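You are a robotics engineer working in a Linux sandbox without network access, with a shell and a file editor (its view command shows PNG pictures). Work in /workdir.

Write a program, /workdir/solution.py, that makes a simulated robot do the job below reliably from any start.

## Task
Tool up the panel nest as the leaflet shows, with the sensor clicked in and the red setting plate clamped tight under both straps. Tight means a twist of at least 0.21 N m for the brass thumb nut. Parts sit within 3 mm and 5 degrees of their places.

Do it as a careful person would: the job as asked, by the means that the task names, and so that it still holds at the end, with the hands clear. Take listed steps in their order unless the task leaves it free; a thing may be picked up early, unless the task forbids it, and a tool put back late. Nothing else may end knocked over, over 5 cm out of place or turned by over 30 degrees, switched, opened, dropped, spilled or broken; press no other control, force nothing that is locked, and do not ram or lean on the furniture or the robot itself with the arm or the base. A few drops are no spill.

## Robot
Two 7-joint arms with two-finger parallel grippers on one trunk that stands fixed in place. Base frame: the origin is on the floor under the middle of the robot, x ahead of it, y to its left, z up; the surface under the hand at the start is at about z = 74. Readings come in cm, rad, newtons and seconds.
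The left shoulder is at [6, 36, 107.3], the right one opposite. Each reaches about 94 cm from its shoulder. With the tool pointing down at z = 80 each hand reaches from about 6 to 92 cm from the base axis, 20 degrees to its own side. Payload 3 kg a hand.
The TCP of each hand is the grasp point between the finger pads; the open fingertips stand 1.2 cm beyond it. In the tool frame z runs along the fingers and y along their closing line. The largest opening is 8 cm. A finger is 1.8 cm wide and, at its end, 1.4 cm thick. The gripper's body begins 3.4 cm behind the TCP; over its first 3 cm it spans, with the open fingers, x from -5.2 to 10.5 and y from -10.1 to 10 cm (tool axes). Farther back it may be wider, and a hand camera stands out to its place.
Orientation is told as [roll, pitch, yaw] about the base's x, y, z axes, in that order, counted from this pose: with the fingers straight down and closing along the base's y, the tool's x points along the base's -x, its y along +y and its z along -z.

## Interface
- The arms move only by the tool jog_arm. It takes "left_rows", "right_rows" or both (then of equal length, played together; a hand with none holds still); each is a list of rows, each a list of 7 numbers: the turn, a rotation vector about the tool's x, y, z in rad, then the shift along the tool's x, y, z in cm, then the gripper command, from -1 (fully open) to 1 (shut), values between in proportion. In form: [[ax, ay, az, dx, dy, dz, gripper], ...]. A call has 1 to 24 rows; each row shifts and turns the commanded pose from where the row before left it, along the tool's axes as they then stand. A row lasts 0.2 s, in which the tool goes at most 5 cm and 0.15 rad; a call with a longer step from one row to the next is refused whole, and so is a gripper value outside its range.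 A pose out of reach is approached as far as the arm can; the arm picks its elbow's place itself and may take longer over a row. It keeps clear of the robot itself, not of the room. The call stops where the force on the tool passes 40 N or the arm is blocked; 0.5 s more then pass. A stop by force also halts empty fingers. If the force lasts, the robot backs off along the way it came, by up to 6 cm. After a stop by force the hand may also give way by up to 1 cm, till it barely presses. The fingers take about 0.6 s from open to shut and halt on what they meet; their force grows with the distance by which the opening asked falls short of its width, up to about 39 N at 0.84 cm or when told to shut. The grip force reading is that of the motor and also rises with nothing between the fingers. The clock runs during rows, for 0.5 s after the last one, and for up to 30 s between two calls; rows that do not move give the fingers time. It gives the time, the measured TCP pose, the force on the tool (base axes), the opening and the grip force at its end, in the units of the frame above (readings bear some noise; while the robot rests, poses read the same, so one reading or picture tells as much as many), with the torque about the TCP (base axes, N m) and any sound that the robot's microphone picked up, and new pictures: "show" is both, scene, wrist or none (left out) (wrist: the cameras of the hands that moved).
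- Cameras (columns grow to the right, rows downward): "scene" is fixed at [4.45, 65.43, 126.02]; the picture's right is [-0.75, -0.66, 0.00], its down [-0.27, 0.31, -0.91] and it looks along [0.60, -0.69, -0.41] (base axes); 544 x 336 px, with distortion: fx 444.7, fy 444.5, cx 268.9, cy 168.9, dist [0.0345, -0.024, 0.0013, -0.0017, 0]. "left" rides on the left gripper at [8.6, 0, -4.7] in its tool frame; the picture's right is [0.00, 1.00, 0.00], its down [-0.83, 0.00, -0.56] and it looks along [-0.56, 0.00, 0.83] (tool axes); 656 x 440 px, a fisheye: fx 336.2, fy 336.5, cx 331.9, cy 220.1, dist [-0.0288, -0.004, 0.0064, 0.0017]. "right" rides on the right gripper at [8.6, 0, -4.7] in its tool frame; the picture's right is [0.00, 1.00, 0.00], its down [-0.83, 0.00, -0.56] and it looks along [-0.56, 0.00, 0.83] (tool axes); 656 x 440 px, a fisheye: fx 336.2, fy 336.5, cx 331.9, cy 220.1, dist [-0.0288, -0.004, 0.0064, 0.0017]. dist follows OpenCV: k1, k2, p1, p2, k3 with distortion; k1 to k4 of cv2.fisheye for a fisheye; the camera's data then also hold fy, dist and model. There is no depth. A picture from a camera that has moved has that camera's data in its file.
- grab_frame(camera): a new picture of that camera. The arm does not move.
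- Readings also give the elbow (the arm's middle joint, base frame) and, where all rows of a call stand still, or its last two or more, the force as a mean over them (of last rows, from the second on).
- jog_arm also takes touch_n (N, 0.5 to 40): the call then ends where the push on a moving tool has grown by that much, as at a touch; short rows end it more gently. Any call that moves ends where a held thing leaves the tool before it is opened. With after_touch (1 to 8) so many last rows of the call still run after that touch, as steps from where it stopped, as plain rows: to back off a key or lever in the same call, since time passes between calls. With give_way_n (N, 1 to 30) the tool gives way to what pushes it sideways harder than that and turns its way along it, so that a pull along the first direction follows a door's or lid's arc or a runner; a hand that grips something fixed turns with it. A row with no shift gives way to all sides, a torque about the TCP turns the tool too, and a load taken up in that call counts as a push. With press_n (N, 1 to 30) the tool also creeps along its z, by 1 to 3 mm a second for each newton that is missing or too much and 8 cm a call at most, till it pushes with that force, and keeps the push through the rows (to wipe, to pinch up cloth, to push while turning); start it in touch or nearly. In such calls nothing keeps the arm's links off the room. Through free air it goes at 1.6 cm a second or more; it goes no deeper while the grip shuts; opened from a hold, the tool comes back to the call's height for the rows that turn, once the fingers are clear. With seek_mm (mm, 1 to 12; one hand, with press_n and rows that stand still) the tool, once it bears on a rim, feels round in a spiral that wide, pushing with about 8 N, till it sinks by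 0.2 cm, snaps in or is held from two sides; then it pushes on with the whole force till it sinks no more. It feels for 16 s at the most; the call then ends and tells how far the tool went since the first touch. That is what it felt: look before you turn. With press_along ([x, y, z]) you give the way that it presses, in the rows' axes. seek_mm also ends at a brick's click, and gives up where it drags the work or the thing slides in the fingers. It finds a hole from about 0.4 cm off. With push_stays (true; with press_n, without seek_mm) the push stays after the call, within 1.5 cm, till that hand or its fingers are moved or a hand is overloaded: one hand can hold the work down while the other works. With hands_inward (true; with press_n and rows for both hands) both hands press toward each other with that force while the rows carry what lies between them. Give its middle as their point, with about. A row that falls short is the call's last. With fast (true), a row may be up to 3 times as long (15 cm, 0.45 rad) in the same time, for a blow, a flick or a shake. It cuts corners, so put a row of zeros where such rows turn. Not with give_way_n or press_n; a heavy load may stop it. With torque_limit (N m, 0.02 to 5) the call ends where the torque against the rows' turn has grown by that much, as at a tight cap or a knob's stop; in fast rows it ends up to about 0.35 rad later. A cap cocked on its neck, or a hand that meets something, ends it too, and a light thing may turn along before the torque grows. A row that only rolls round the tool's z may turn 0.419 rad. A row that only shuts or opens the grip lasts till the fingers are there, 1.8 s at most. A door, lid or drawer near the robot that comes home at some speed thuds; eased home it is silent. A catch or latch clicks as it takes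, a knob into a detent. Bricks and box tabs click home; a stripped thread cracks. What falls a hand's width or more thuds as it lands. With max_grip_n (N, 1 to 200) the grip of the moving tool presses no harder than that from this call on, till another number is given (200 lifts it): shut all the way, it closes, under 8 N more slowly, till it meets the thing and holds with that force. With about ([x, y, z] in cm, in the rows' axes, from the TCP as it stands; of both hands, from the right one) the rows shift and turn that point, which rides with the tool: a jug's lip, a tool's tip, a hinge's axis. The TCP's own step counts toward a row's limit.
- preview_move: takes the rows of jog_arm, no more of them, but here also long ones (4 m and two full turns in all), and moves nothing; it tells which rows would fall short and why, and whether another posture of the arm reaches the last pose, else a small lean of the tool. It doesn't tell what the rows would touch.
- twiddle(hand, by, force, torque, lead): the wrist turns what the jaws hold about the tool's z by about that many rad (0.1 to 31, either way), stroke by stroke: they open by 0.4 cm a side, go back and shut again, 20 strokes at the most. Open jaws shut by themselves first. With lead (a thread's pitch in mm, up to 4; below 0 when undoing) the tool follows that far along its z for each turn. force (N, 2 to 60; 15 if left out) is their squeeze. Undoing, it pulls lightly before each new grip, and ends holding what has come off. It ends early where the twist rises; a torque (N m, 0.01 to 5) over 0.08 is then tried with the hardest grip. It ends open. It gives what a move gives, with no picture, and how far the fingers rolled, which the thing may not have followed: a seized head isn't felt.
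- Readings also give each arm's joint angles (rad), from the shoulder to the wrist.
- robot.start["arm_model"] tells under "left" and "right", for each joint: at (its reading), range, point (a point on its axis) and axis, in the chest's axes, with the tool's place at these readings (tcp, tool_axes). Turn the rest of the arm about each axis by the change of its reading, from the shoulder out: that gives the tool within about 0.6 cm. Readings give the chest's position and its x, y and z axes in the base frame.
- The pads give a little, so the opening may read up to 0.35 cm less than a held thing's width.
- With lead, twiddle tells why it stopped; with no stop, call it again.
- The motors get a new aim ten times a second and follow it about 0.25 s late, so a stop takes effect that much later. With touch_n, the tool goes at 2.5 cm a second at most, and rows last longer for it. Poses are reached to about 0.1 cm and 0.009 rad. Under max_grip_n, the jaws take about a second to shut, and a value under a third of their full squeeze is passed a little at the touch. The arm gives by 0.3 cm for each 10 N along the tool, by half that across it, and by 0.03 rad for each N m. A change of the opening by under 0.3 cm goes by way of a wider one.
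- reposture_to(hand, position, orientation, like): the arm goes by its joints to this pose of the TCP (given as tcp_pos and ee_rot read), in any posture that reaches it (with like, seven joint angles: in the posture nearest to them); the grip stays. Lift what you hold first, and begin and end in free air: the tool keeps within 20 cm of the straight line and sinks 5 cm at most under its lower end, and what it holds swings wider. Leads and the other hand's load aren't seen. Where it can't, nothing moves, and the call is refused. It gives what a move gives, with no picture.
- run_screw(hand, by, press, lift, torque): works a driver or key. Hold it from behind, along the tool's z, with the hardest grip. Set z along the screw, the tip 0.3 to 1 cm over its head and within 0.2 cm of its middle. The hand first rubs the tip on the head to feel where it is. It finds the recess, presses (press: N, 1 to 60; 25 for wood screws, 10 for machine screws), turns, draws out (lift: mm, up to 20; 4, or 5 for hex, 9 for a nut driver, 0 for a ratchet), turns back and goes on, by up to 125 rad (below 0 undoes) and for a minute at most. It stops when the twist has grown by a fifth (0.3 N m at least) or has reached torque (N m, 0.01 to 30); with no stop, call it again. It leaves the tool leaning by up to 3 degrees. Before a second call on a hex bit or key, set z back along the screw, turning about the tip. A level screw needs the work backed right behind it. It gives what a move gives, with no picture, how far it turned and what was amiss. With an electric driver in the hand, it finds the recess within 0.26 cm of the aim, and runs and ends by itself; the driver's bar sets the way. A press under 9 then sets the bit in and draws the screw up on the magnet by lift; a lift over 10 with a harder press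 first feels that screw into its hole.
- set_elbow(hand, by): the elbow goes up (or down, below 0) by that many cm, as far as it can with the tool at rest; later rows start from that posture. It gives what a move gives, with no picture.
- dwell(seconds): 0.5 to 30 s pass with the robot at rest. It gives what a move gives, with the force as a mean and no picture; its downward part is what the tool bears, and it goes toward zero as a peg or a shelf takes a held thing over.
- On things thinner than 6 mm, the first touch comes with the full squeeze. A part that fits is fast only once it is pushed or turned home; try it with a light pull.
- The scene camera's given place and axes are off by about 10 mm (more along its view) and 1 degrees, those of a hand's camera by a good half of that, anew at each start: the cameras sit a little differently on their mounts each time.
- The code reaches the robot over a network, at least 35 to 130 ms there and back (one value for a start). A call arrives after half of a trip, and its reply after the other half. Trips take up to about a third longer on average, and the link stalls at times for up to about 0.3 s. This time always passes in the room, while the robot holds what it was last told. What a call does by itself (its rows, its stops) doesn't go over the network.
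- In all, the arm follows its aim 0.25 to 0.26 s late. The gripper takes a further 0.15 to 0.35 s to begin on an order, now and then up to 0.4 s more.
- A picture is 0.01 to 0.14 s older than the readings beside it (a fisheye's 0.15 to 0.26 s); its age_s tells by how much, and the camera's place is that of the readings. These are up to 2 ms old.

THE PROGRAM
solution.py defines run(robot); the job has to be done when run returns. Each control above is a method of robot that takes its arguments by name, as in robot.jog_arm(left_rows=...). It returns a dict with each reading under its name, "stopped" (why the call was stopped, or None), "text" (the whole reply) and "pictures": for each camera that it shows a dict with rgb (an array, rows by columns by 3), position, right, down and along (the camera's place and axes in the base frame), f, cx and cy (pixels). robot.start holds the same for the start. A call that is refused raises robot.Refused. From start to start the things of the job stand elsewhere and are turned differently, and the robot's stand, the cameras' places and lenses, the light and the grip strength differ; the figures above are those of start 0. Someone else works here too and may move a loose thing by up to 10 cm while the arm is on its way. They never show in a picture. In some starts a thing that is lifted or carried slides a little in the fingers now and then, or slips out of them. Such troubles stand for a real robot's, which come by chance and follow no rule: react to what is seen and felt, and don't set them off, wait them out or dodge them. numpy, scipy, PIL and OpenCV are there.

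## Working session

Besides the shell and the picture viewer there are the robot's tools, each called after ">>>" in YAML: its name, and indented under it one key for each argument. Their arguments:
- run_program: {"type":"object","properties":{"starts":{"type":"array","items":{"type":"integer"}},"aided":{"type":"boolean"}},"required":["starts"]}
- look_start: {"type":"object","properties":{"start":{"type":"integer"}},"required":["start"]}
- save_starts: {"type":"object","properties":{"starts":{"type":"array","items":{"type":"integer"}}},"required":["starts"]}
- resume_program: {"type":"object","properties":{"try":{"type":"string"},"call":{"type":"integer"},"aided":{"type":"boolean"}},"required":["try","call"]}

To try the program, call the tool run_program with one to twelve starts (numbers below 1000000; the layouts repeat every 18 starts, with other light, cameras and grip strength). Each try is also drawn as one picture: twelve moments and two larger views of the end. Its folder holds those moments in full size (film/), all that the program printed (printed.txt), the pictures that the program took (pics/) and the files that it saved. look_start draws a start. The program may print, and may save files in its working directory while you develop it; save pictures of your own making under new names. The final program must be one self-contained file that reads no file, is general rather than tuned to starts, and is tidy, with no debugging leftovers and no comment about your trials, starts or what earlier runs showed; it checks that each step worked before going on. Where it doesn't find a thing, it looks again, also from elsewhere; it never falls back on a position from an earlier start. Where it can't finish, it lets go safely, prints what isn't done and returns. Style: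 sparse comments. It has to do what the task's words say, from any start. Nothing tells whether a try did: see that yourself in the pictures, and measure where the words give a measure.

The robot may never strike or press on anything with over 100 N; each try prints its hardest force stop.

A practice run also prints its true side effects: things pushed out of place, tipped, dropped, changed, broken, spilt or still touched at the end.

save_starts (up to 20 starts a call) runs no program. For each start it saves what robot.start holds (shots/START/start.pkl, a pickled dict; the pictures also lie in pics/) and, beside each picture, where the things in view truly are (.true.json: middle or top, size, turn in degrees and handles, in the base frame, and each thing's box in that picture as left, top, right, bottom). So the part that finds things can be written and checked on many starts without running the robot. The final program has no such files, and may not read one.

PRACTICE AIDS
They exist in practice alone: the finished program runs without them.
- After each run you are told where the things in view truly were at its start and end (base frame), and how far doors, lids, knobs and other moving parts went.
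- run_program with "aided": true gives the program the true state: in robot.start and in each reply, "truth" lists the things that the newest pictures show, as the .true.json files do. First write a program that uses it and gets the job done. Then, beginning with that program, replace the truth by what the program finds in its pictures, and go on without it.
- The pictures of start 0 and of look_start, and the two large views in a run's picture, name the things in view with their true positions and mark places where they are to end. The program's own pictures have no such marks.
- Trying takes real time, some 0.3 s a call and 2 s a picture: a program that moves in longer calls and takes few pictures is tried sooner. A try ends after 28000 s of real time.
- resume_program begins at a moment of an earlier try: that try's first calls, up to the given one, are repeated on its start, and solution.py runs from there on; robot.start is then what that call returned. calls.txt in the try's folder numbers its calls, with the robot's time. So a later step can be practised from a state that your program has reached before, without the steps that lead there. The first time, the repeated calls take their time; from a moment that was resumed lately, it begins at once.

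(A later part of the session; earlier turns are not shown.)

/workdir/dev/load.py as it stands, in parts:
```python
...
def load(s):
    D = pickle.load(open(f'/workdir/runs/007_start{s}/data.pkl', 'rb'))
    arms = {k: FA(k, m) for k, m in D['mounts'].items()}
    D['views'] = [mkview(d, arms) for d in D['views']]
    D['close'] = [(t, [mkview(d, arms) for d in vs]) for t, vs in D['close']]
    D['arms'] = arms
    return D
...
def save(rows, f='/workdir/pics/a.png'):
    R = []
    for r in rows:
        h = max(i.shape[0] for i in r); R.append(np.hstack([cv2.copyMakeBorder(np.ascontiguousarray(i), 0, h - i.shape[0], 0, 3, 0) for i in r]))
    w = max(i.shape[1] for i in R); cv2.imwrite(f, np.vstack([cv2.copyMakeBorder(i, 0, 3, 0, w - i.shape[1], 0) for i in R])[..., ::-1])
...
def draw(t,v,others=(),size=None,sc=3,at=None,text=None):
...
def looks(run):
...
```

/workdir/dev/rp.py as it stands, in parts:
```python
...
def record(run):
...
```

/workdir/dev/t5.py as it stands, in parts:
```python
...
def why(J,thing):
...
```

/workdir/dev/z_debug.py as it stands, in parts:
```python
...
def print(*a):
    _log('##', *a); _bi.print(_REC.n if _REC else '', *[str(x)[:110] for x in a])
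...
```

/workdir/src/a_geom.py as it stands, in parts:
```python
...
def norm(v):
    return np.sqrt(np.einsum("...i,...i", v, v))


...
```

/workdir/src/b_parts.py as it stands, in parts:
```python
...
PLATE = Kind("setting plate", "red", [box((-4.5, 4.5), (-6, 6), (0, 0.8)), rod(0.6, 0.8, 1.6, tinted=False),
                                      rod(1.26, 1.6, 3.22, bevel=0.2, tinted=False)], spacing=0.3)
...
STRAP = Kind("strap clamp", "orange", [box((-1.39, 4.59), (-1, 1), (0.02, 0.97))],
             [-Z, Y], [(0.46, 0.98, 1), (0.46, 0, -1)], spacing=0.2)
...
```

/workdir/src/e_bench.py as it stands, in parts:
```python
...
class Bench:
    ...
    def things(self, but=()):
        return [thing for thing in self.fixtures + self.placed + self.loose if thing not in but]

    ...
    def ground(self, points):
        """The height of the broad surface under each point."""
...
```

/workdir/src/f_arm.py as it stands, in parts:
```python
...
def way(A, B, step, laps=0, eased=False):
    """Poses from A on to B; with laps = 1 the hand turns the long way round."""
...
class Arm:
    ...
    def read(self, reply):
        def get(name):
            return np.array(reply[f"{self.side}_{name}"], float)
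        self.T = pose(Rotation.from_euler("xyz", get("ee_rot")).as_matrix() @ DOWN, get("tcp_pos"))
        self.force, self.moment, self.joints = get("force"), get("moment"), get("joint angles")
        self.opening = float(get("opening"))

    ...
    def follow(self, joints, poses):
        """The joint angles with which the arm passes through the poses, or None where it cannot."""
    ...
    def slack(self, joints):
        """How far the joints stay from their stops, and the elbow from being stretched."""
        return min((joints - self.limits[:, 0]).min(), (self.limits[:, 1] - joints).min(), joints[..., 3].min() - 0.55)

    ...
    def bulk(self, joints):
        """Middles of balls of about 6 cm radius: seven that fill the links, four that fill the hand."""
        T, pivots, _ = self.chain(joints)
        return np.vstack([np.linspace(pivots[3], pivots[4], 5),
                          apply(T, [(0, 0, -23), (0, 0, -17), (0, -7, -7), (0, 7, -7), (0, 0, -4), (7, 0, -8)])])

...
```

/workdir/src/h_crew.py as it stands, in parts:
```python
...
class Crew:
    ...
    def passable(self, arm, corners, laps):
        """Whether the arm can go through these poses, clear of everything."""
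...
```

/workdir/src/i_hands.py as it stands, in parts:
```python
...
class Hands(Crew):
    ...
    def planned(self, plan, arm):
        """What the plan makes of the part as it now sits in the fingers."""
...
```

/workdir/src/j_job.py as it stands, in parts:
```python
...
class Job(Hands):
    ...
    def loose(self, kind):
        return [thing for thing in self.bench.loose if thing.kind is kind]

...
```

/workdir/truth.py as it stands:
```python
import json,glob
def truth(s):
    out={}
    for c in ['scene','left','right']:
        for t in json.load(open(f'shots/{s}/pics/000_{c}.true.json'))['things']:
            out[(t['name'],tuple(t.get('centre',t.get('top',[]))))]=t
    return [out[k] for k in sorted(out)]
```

View /workdir/pics/a.png

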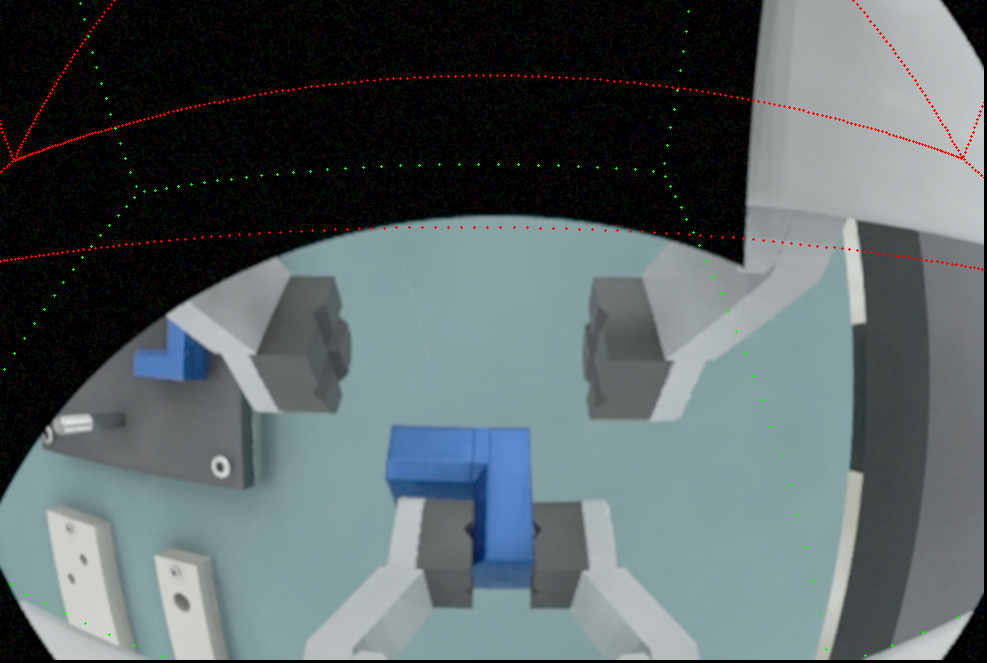

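```bash
cd /workdir && cat dev/t4.py | head -40; cat > dev/st.py <<'E'
exec(open('/workdir/dev/load.py').read())
sys.path.insert(0,'/workdir/dev'); from rp import record
def state(run,n):
    """a Job as it stood after call n (bench from the last look at or before n)"""
    start,calls=record(run)
    class R: pass
    r=R(); r.start=start; J=Job(r); L=looks(run)
    o=[o for o in L if o['n']<=n][-1]; J.bench=o['B']
    for a in J.arms:
        a.read(calls[n-1][2])
        m=[o for o in L if o['n']<=n and o['view'].arm.side==a.side]
        if m:
            a.mount=m[-1]['view'].arm.mount
            if m[-1] is o: a.held=o['held']
    return J,L
E
cat > /tmp/a.py <<'E'
exec(open('/workdir/dev/st.py').read())
J,L=state('012_start6',353); l,r=J.arms; print(l.held,r.held, r.joints, r.limits.T)
for laps in (0,1):
    p=r.follow(r.joints,way(r.T,r.rest,4.8,laps)); print(None if p is None else (r.slack(p),p[::3]))
    print(J.passable(r,[r.rest],laps))
    if p is not None: print([norm(r.bulk(j)[:,None]-l.bulk(l.joints)).min().round(1) for j in [r.joints,*p]])
print(J.planned(J.laying,l))
E
python /tmp/a.py
```

```text
exec(open('dev/load.py').read()); sys.path.insert(0,'/workdir')
from truth import truth
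class R: pass
def thing_of(t):
    k=NAMES[t['name']]; tilt=np.radians(t['tilt'])
    rests=sorted(k.rests,key=lambda d:abs(angle(d,-Z)-tilt)+abs(centre(Thing(k,k.resting(turn(swing(d,-Z)),np.zeros(3),74)))[2]-t['centre'][2]))
    Rm=turn(swing(rests[0],-Z)); Rm=turn(Z*(np.radians(t['yaw']+90*(k is PLATE))-heading(Rm)))@Rm
    T=k.resting(Rm,np.zeros(3),74); return Thing(k,shifted(T,(t['centre']-centre(Thing(k,T)))*[1,1,0]))
class Stop(Exception): pass
def dry(J):
    B=J.bench; out=[]
    def pick(arm,thing,grasp,views):
        out.append(' | %s %s l%.0f w%.1f s%.1f%s'%(thing.kind.name[-4:],arm.side[0],np.degrees(norm(lean_of(grasp.on(thing.T)))),grasp.width,J.strain(arm,grasp.on(thing.T),grasp.opening),' SKEW%.2f'%grasp.skew if grasp.skew else ' ROUGH'*grasp.rough))
        B.loose.remove(thing); arm.held=Thing(thing.kind,inv(grasp.T)); arm.opening=grasp.width-.1
    def put_down(arm):
        T,_=J.planned(J.laying,arm); k=arm.held.kind; down=min(apply(pose(T),k.rests[:5]),key=lambda d:d[2])
        t=Thing(k,k.resting(turn(swing(down,-Z))@T[:3,:3],T[:3,3],B.level)); B.loose.append(t); arm.held=None; out.append(' LAY t%.0f'%np.degrees(t.tilt))
    def hand_over(arm):
        T,g=J.planned(J.passing,arm); arm.partner.held=Thing(arm.held.kind,inv(g.T)); arm.partner.opening=g.width-.1; arm.held=None; out.append(' PASS l%.0f'%np.degrees(norm(lean_of(T@g.T))))
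    def seat(arm):
        T,p,o=J.planned(J.seating,arm); B.wanted.remove(p); B.placed.append(p); out.append(' >l%.0f s%.1f'%(np.degrees(norm(lean_of(T@inv(arm.held.T)))),J.strain(arm,shifted(T@inv(arm.held.T),.1*Z),o))); arm.held=None
    J.pick,J.put_down,J.hand_over,J.seat=pick,put_down,hand_over,seat
    for kind in KINDS:
        B.wanted=J.places(kind)
        for _ in range(9):
            if not J.loose(kind): break
            thing=min(J.loose(kind),key=lambda t:norm(t.middle-B.nest[:3,3])); t0=time.time(); n=len(out)
            try: J.handle(thing,[])
            except Trouble as e: out.append(f' | FAIL {e} {thing.middle-B.nest[:3,3]} t{np.degrees(thing.tilt):.0f}'); B.loose=[t for t in B.loose if t is not thing]
            for a in J.arms: a.held=None
            txt=''.join(out[n:]); 
            if time.time()-t0>8: out.append(' %.0fs'%(time.time()-t0))
            elif not any(w in txt for w in ('SKEW','LAY','PASS','FAIL',' s1','s0.9','s0.8','l4','l5')): del out[n:]
    return ''.join(out)
if __name__=='__main__':
  for s in map(int,sys.argv[1:]):
    D=load(s); r=R(); r.start=pickle.load(open(f'shots/{s}/start.pkl','rb'))
    J=Job(r); J.bench=B=Bench(D['nest']); B.find_leaflet(D['views'][:8])
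    B.update(D['views'],apply(B.nest,[3,0,0]),(36,63))
    print('==',s,len(B.loose),dry(J))
Thing(kind=Kind(name='corner locator', colour='blue', solids=[<__main__.Solid object at 0x7f1e9bca0e90>, <__main__.Solid object at 0x7f1e9c77e210>, <__main__.Solid object at 0x7f1e9bc61bf0>, <__main__.Solid object at 0x7f1e9bc61d00>], rests=[array([ 0.332,  0.332, -0.883]), array([1., 0., 0.]), array([0., 1., 0.]), array([-1., -0., -0.]), array([-0., -1., -0.]), array([-0.707, -0.707,  0.   ]), array([0., 0., 1.]), array([-0., -0., -1.])], rims=[], round=False, spacing=0.15), T=array([[ 0.   ,  0.191,  0.982, -0.985],
       [ 1.   , -0.   ,  0.   , -0.6  ],
       [-0.   ,  0.982, -0.191,  1.947],
       [ 0.   ,  0.   ,  0.   ,  1.   ]]), score=1.0) None [-1.651  0.408  2.124  2.73   0.723  0.401 -1.756] [[-2.862 -1.728 -2.862  0.105 -2.862 -0.576 -3.648]
 [ 2.862  1.728  2.862  3.037  2.862  3.124  2.077]]
(np.float64(-0.07325236684257774), array([[-1.827,  0.413,  2.232,  2.748,  0.619,  0.473, -1.597],
       [-2.212,  0.453,  2.425,  2.762,  0.347,  0.675, -1.188],
       [-2.467,  0.478,  2.515,  2.727,  0.156,  0.863, -0.876],
       [-2.657,  0.469,  2.566,  2.667,  0.005,  1.01 , -0.614],
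       [-2.809,  0.431,  2.597,  2.593, -0.13 ,  1.109, -0.376],
       [-2.936,  0.371,  2.612,  2.513, -0.26 ,  1.161, -0.146]]))
False
[np.float64(14.2), np.float64(16.5), np.float64(18.9), np.float64(21.2), np.float64(23.6), np.float64(25.9), np.float64(27.7), np.float64(29.3), np.float64(30.9), np.float64(32.5), np.float64(34.1), np.float64(35.7), np.float64(37.4), np.float64(39.2), np.float64(41.0), np.float64(42.9), np.float64(44.9)]
(np.float64(-2.1311615626848934), array([[-1.703,  0.428,  2.142,  2.743,  0.635,  0.419, -1.822],
       [-1.826,  0.485,  2.165,  2.768,  0.397,  0.484, -2.049],
       [-1.916,  0.545,  2.159,  2.775,  0.186,  0.566, -2.302],
       [-1.976,  0.609,  2.133,  2.768, -0.003,  0.659, -2.576],
       [-2.013,  0.678,  2.096,  2.749, -0.171,  0.763, -2.867],
       [-2.032,  0.753,  2.056,  2.722, -0.321,  0.876, -3.172],
       [-2.038,  0.833,  2.018,  2.687, -0.452,  0.997, -3.49 ],
       [-2.037,  0.914,  1.988,  2.648, -0.566,  1.124, -3.82 ],
       [-2.03 ,  0.995,  1.966,  2.606, -0.665,  1.252, -4.164],
       [-2.021,  1.071,  1.952,  2.562, -0.752,  1.379, -4.519],
       [-2.01 ,  1.14 ,  1.946,  2.517, -0.831,  1.502, -4.886],
       [-1.998,  1.203,  1.944,  2.472, -0.904,  1.619, -5.262],
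       [-1.986,  1.258,  1.946,  2.428, -0.975,  1.729, -5.648]]))
False
[np.float64(14.2), np.float64(15.2), np.float64(16.2), np.float64(17.2), np.float64(18.1), np.float64(19.1), np.float64(20.1), np.float64(20.8), np.float64(21.1), np.float64(21.6), np.float64(22.1), np.float64(22.6), np.float64(23.3), np.float64(24.1), np.float64(25.0), np.float64(25.9), np.float64(27.0), np.float64(28.2), np.float64(29.5), np.float64(30.9), np.float64(31.8), np.float64(32.1), np.float64(32.6), np.float64(33.1), np.float64(33.7), np.float64(34.4), np.float64(35.3), np.float64(36.2), np.float64(37.3), np.float64(38.5), np.float64(39.7), np.float64(41.1), np.float64(41.6), np.float64(41.9), np.float64(42.3), np.float64(42.8), np.float64(43.4), np.float64(44.1), np.float64(44.9)]
(array([[-0.99 ,  0.038, -0.134, 44.277],
       [ 0.038, -0.851, -0.523, 12.645],
       [-0.134, -0.523,  0.842, 75.192],
       [ 0.   ,  0.   ,  0.   ,  1.   ]]), 2.8)
```

```bash
cd /workdir && cat > /tmp/a.py <<'E'
exec(open('/workdir/dev/st.py').read())
exec("def why"+open('/workdir/dev/t5.py').read().split("def why")[1].split("if __name__")[0])
rows=[]
for run,n,kind in (('012_start5',580,PLATE),('012_start7',660,STRAP)):
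    J,L=state(run,n); t=min(J.loose(kind),key=lambda t:norm(t.middle-J.bench.nest[:3,3])); print(J.bench.nest[:3,3],t.middle,np.degrees(t.tilt),t.lowest,J.bench.ground(t.middle))
    why(J,t)
    rows.append([draw(t,o['view'],J.bench.things([t]),size=330,sc=440) for o in [o for o in L if o['n']<=n][-3:]])
save(rows)
E
python /tmp/a.py
```

```text
[70.007 -9.986 76.007] [ 73.871 -23.763  75.959] 13.752826593145368 73.92608799764844 77.99211663408272
0 grasps
[64.986 -4.993 76.016] [ 67.411 -13.94   77.016] 90.00000001347318 76.01564390383945 76.01564390383945
32 grasps
  m-0.34 c1.17 w6.0 o6.6 sk0.00 lean0 -0.28 setting plate 0.47 setting plate strain [inf, inf] [True, True] ylev -0.00
  m-0.34 c0.77 w6.0 o7.2 sk0.00 lean0 -0.28 setting plate 0.47 setting plate strain [inf, inf] [True, True] ylev -0.00
  m-0.39 c0.95 w6.0 o7.2 sk0.00 lean0 -0.33 setting plate 0.79 stud strain [inf, inf] [True, True] ylev 0.00
  m-0.39 c1.35 w6.0 o6.6 sk0.00 lean0 -0.33 setting plate 0.79 stud strain [inf, inf] [True, True] ylev 0.00
  m-0.39 c0.95 w6.0 o7.2 sk0.00 lean0 -0.33 setting plate 0.79 stud strain [inf, inf] [True, True] ylev -0.00
```

View /workdir/pics/a.png

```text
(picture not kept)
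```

```bash
cd /workdir && dev/lg 012_start16 700 716 | cut -c1-260; echo; dev/lg 012_start31 795 832 | cut -c1-240
```

```text
700 1646s R 1r {'touch_n': 5} [60 -0.56 82.79] [0 0.01 2.61] F [0 0 -1] Mz 0.0 o 4.2 
701 1648s R 8r {'touch_n': 5} [60.01 -0.45 80.77] [0 -0.01 2.62] F [0 0 -1] Mz 0.0 o 4.2 
702 1662s R twiddle {'by': 1.2, 'force': 60, 'torque': 0.38, 'lead': 1.25} [59.99 -0.49 80.85] [0 0 2.11] F [0 -1 1] Mz 0.02 o 4.27 fingers rolled: 0.367|strokes: 2|stopped: the twist at the wrist rose to the torque asked for
703 1675s R twiddle {'by': 0.7, 'force': 60, 'torque': 0.25, 'lead': 1.25} [59.99 -0.48 80.86] [0 0 2.11] F [-1 0 0] Mz 0.04 o 4.19 fingers rolled: 0.0|strokes: 2|stopped: the twist at the wrist rose to the torque asked for
> let_go right 4.20 [0 0 4]
704 1676s R 3r [59.99 -0.48 80.86] [0 0 2.11] F [-1 0 0] Mz 0.0 o 4.19 
705 1678s R 5r [59.99 -0.51 84.85] [0 0 2.11] F [0 0 1] Mz 0.03 o 4.19 
## CHAOS strap
> straighten strap clamp[59.73 -17.93 78.6 ] t0 s1.00
706 1680s R 6r [59.5 -16.22 83.14] [0 0 1.74] F [0 -1 0] Mz 0.03 o 4.19 
707 1681s R 3r [59.5 -16.19 83.13] [0 0 1.73] F [-1 0 0] Mz 0.0 o 6.49 
708 1683s R 4r {'touch_n': 5} [59.37 -16.1 81.61] [0 0 1.74] F [0 0 1] Mz 0.0 o 6.49 
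709 1686s R 14r {'touch_n': 4} [59.34 -16.09 79.64] [0 0.01 1.74] F [0 -2 0] Mz -0.01 o 6.49 
710 1688s R 3r [59.43 -16.01 79.77] [-0.01 0 1.73] F [2 2 2] Mz -0.07 o 1.88 
711 1689s R 3r [59.42 -16.01 79.77] [-0.01 0 1.73] F [3 1 2] Mz -0.04 o 1.88 
712 1690s R 1r {'touch_n': 5} [59.41 -16.02 79.77] [0 0 1.73] F [1 1 1] Mz -0.04 o 1.87 stopped in row 1: TOUCH
## Setback: the right hand touched something
> recover the right hand touched something
713 1692s R 3r [59.36 -16.05 79.75] [0 0 1.73] F [-1 0 0] Mz 0.02 o 2.87 
714 1693s R 5r [59.42 -16.01 84.75] [0 0 1.73] F [0 0 0] Mz 0.0 o 2.87 
> tighten thumb nut[59.98 -19.51 79.8 ] t0 s0.63
715 1695s R 4r [59.94 -19.5 84.23] [0 0 1.57] F [-1 0 0] Mz 0.0 o 2.87 
716 1696s R 3r [59.94 -19.5 84.22] [0 0 1.57] F [1 -1 0] Mz 0.02 o 4.17 

795 1922s R 6r [64.55 -1.23 83.06] [0 0 1.74] F [0 0 -1] Mz 0.02 o 4.18 
796 1923s R 3r [64.51 -1.23 83.05] [0 0 1.74] F [1 -1 0] Mz -0.05 o 6.47 
797 1925s R 4r {'touch_n': 5} [64.48 -0.99 81.59] [0 0 1.73] F [0 -1 -1] Mz 0.0 o 6.47 
798 1926s R 1r {'touch_n': 5} [64.54 -1.08 81.61] [0.01 0 1.74] F [-1 1 0] Mz 0.03 o 6.47 
799 1929s R 14r {'touch_n': 4} [64.31 -1.25 79.62] [0 0 1.73] F [0 0 0] Mz 0.02 o 6.47 
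800 1931s R 3r [64.46 -1.18 79.73] [-0.01 -0.01 1.73] F [6 2 0] Mz 0.06 o 1.86 
801 1932s R 3r [64.46 -1.18 79.73] [-0.01 -0.01 1.73] F [6 4 0] Mz 0.05 o 1.86 
802 1933s R 1r {'touch_n': 5} [64.47 -1.16 79.72] [0 0 1.73] F [4 -1 3] Mz -0.03 o 1.86 
803 1934s R 1r {'touch_n': 5} [64.46 -1.16 79.71] [0 0 1.73] F [3 -2 4] Mz -0.16 o 1.86 
804 1935s R 1r {'touch_n': 5} [64.45 -1.16 79.72] [0 0 1.73] F [4 1 1] Mz 0.03 o 1.86 stopped in row 1: TOUCH
## Setback: the right hand touched something
> recover the right hand touched something
805 1936s R 3r [64.26 -1.18 79.72] [0.01 0.01 1.73] F [1 0 0] Mz 0.0 o 2.87 
806 1938s R 5r [64.27 -1.2 84.79] [0.01 0.01 1.73] F [0 0 1] Mz -0.04 o 2.87 
> tighten thumb nut[65 -4.47 79.8 ] t0 s0.66
807 1940s R 4r [65.09 -4.51 84.19] [0 0 1.57] F [0 0 0] Mz 0.03 o 2.87 
808 1941s R 3r [65.09 -4.5 84.2 ] [0 0 1.57] F [0 0 0] Mz -0.03 o 4.19 
809 1943s R 4r {'touch_n': 5} [64.98 -4.47 82.71] [0 0 1.57] F [0 1 -1] Mz -0.02 o 4.19 
810 1945s R 8r {'touch_n': 5} [64.94 -4.49 80.75] [0 0.01 1.57] F [0 1 0] Mz 0.02 o 4.19 
811 1959s R twiddle {'by': 1.2, 'force': 60, 'torque': 0.38, 'lead': 1.25} [65.03 -4.44 80.74] [0 0 1.11] F [0 0 0] Mz 0.0 o 4.24 fingers rolled: 0.367|strokes: 2|stopped: the twist at the wrist rose to the torque asked for
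812 1971s R twiddle {'by': 0.7, 'force': 60, 'torque': 0.25, 'lead': 1.25} [65.04 -4.42 80.74] [0 0 1.08] F [0 0 1] Mz -0.01 o 4.18 fingers rolled: 0.017|strokes: 2|stopped: the twist at the wrist rose to the torque asked for
> let_go right 4.20 [0 0 4]
813 1972s R 3r [65.05 -4.42 80.75] [0 0 1.08] F [0 -1 1] Mz -0.02 o 4.18 
814 1974s R 5r [64.98 -4.46 84.83] [0 0 1.08] F [0 -1 0] Mz -0.03 o 4.18 
> review setting plate strap clamp
815 1976s R 6r [73.18 4.42 89.77] [0 0 1.08] F [0 1 -1] Mz -0.01 o 4.18 
816 1977s R 1r LOOK [73.19 4.42 89.78] [0 0 1.08] F [0 0 1] Mz -0.01 o 4.18 
817 1979s R 6r [57.99 8.22 88.19] [0 0 1.08] F [0 0 0] Mz 0.01 o 4.18 
818 1980s R 1r LOOK [58 8.22 88.18] [0 0 1.08] F [0 0 0] Mz -0.01 o 4.18 
819 1983s R 13r [63.96 4.57 86.2 ] [0 0 2.58] F [-1 0 0] Mz -0.01 o 4.18 
820 1984s R 1r LOOK [63.94 4.58 86.2 ] [0 0 2.58] F [-1 0 -1] Mz -0.03 o 4.18 
821 1988s R 17r [63.53 2.87 84.7 ] [0.01 -0.01 0.58] F [0 0 -1] Mz 0.01 o 4.18 
822 1989s R 1r LOOK [63.53 2.86 84.69] [0.01 -0.01 0.58] F [0 0 0] Mz -0.01 o 4.18 
> straighten strap clamp[65 -2.87 78.59] t0 s1.00
823 1992s R 10r [64.93 -1.04 83.11] [0 0 1.57] F [0 0 0] Mz 0.01 o 4.18 
824 1993s R 3r [64.93 -1.04 83.11] [0 0 1.57] F [0 0 -1] Mz -0.01 o 6.46 
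825 1995s R 4r {'touch_n': 5} [64.96 -1.04 81.63] [0 0 1.57] F [0 0 0] Mz 0.0 o 6.46 
826 1998s R 14r {'touch_n': 4} [64.94 -1.06 79.44] [0 0 1.57] F [0 0 0] Mz -0.01 o 6.46 
827 2000s R 3r [64.89 -0.97 79.44] [0 0 1.58] F [-2 2 0] Mz 0.25 o 1.96 
828 2001s R 3r [64.9 -0.97 79.44] [0 0 1.58] F [-1 2 0] Mz 0.22 o 1.96 
829 2002s R 1r {'touch_n': 5} [64.94 -0.97 79.44] [0 0 1.57] F [-3 3 -3] Mz 0.28 o 1.95 
830 2003s R 1r {'touch_n': 5} [64.97 -0.96 79.47] [0 0 1.57] F [0 1 1] Mz 0.12 o 1.95 stopped in row 1: TOUCH
## Setback: the right hand touched something
> recover the right hand touched something
831 2005s R 3r [64.97 -1.05 79.48] [0 0.01 1.57] F [0 0 0] Mz -0.04 o 2.89 
832 2006s R 5r [64.96 -0.98 84.44] [0 0.01 1.57] F [0 0 -1] Mz 0.05 o 2.89 
> review setting plate strap clamp
```

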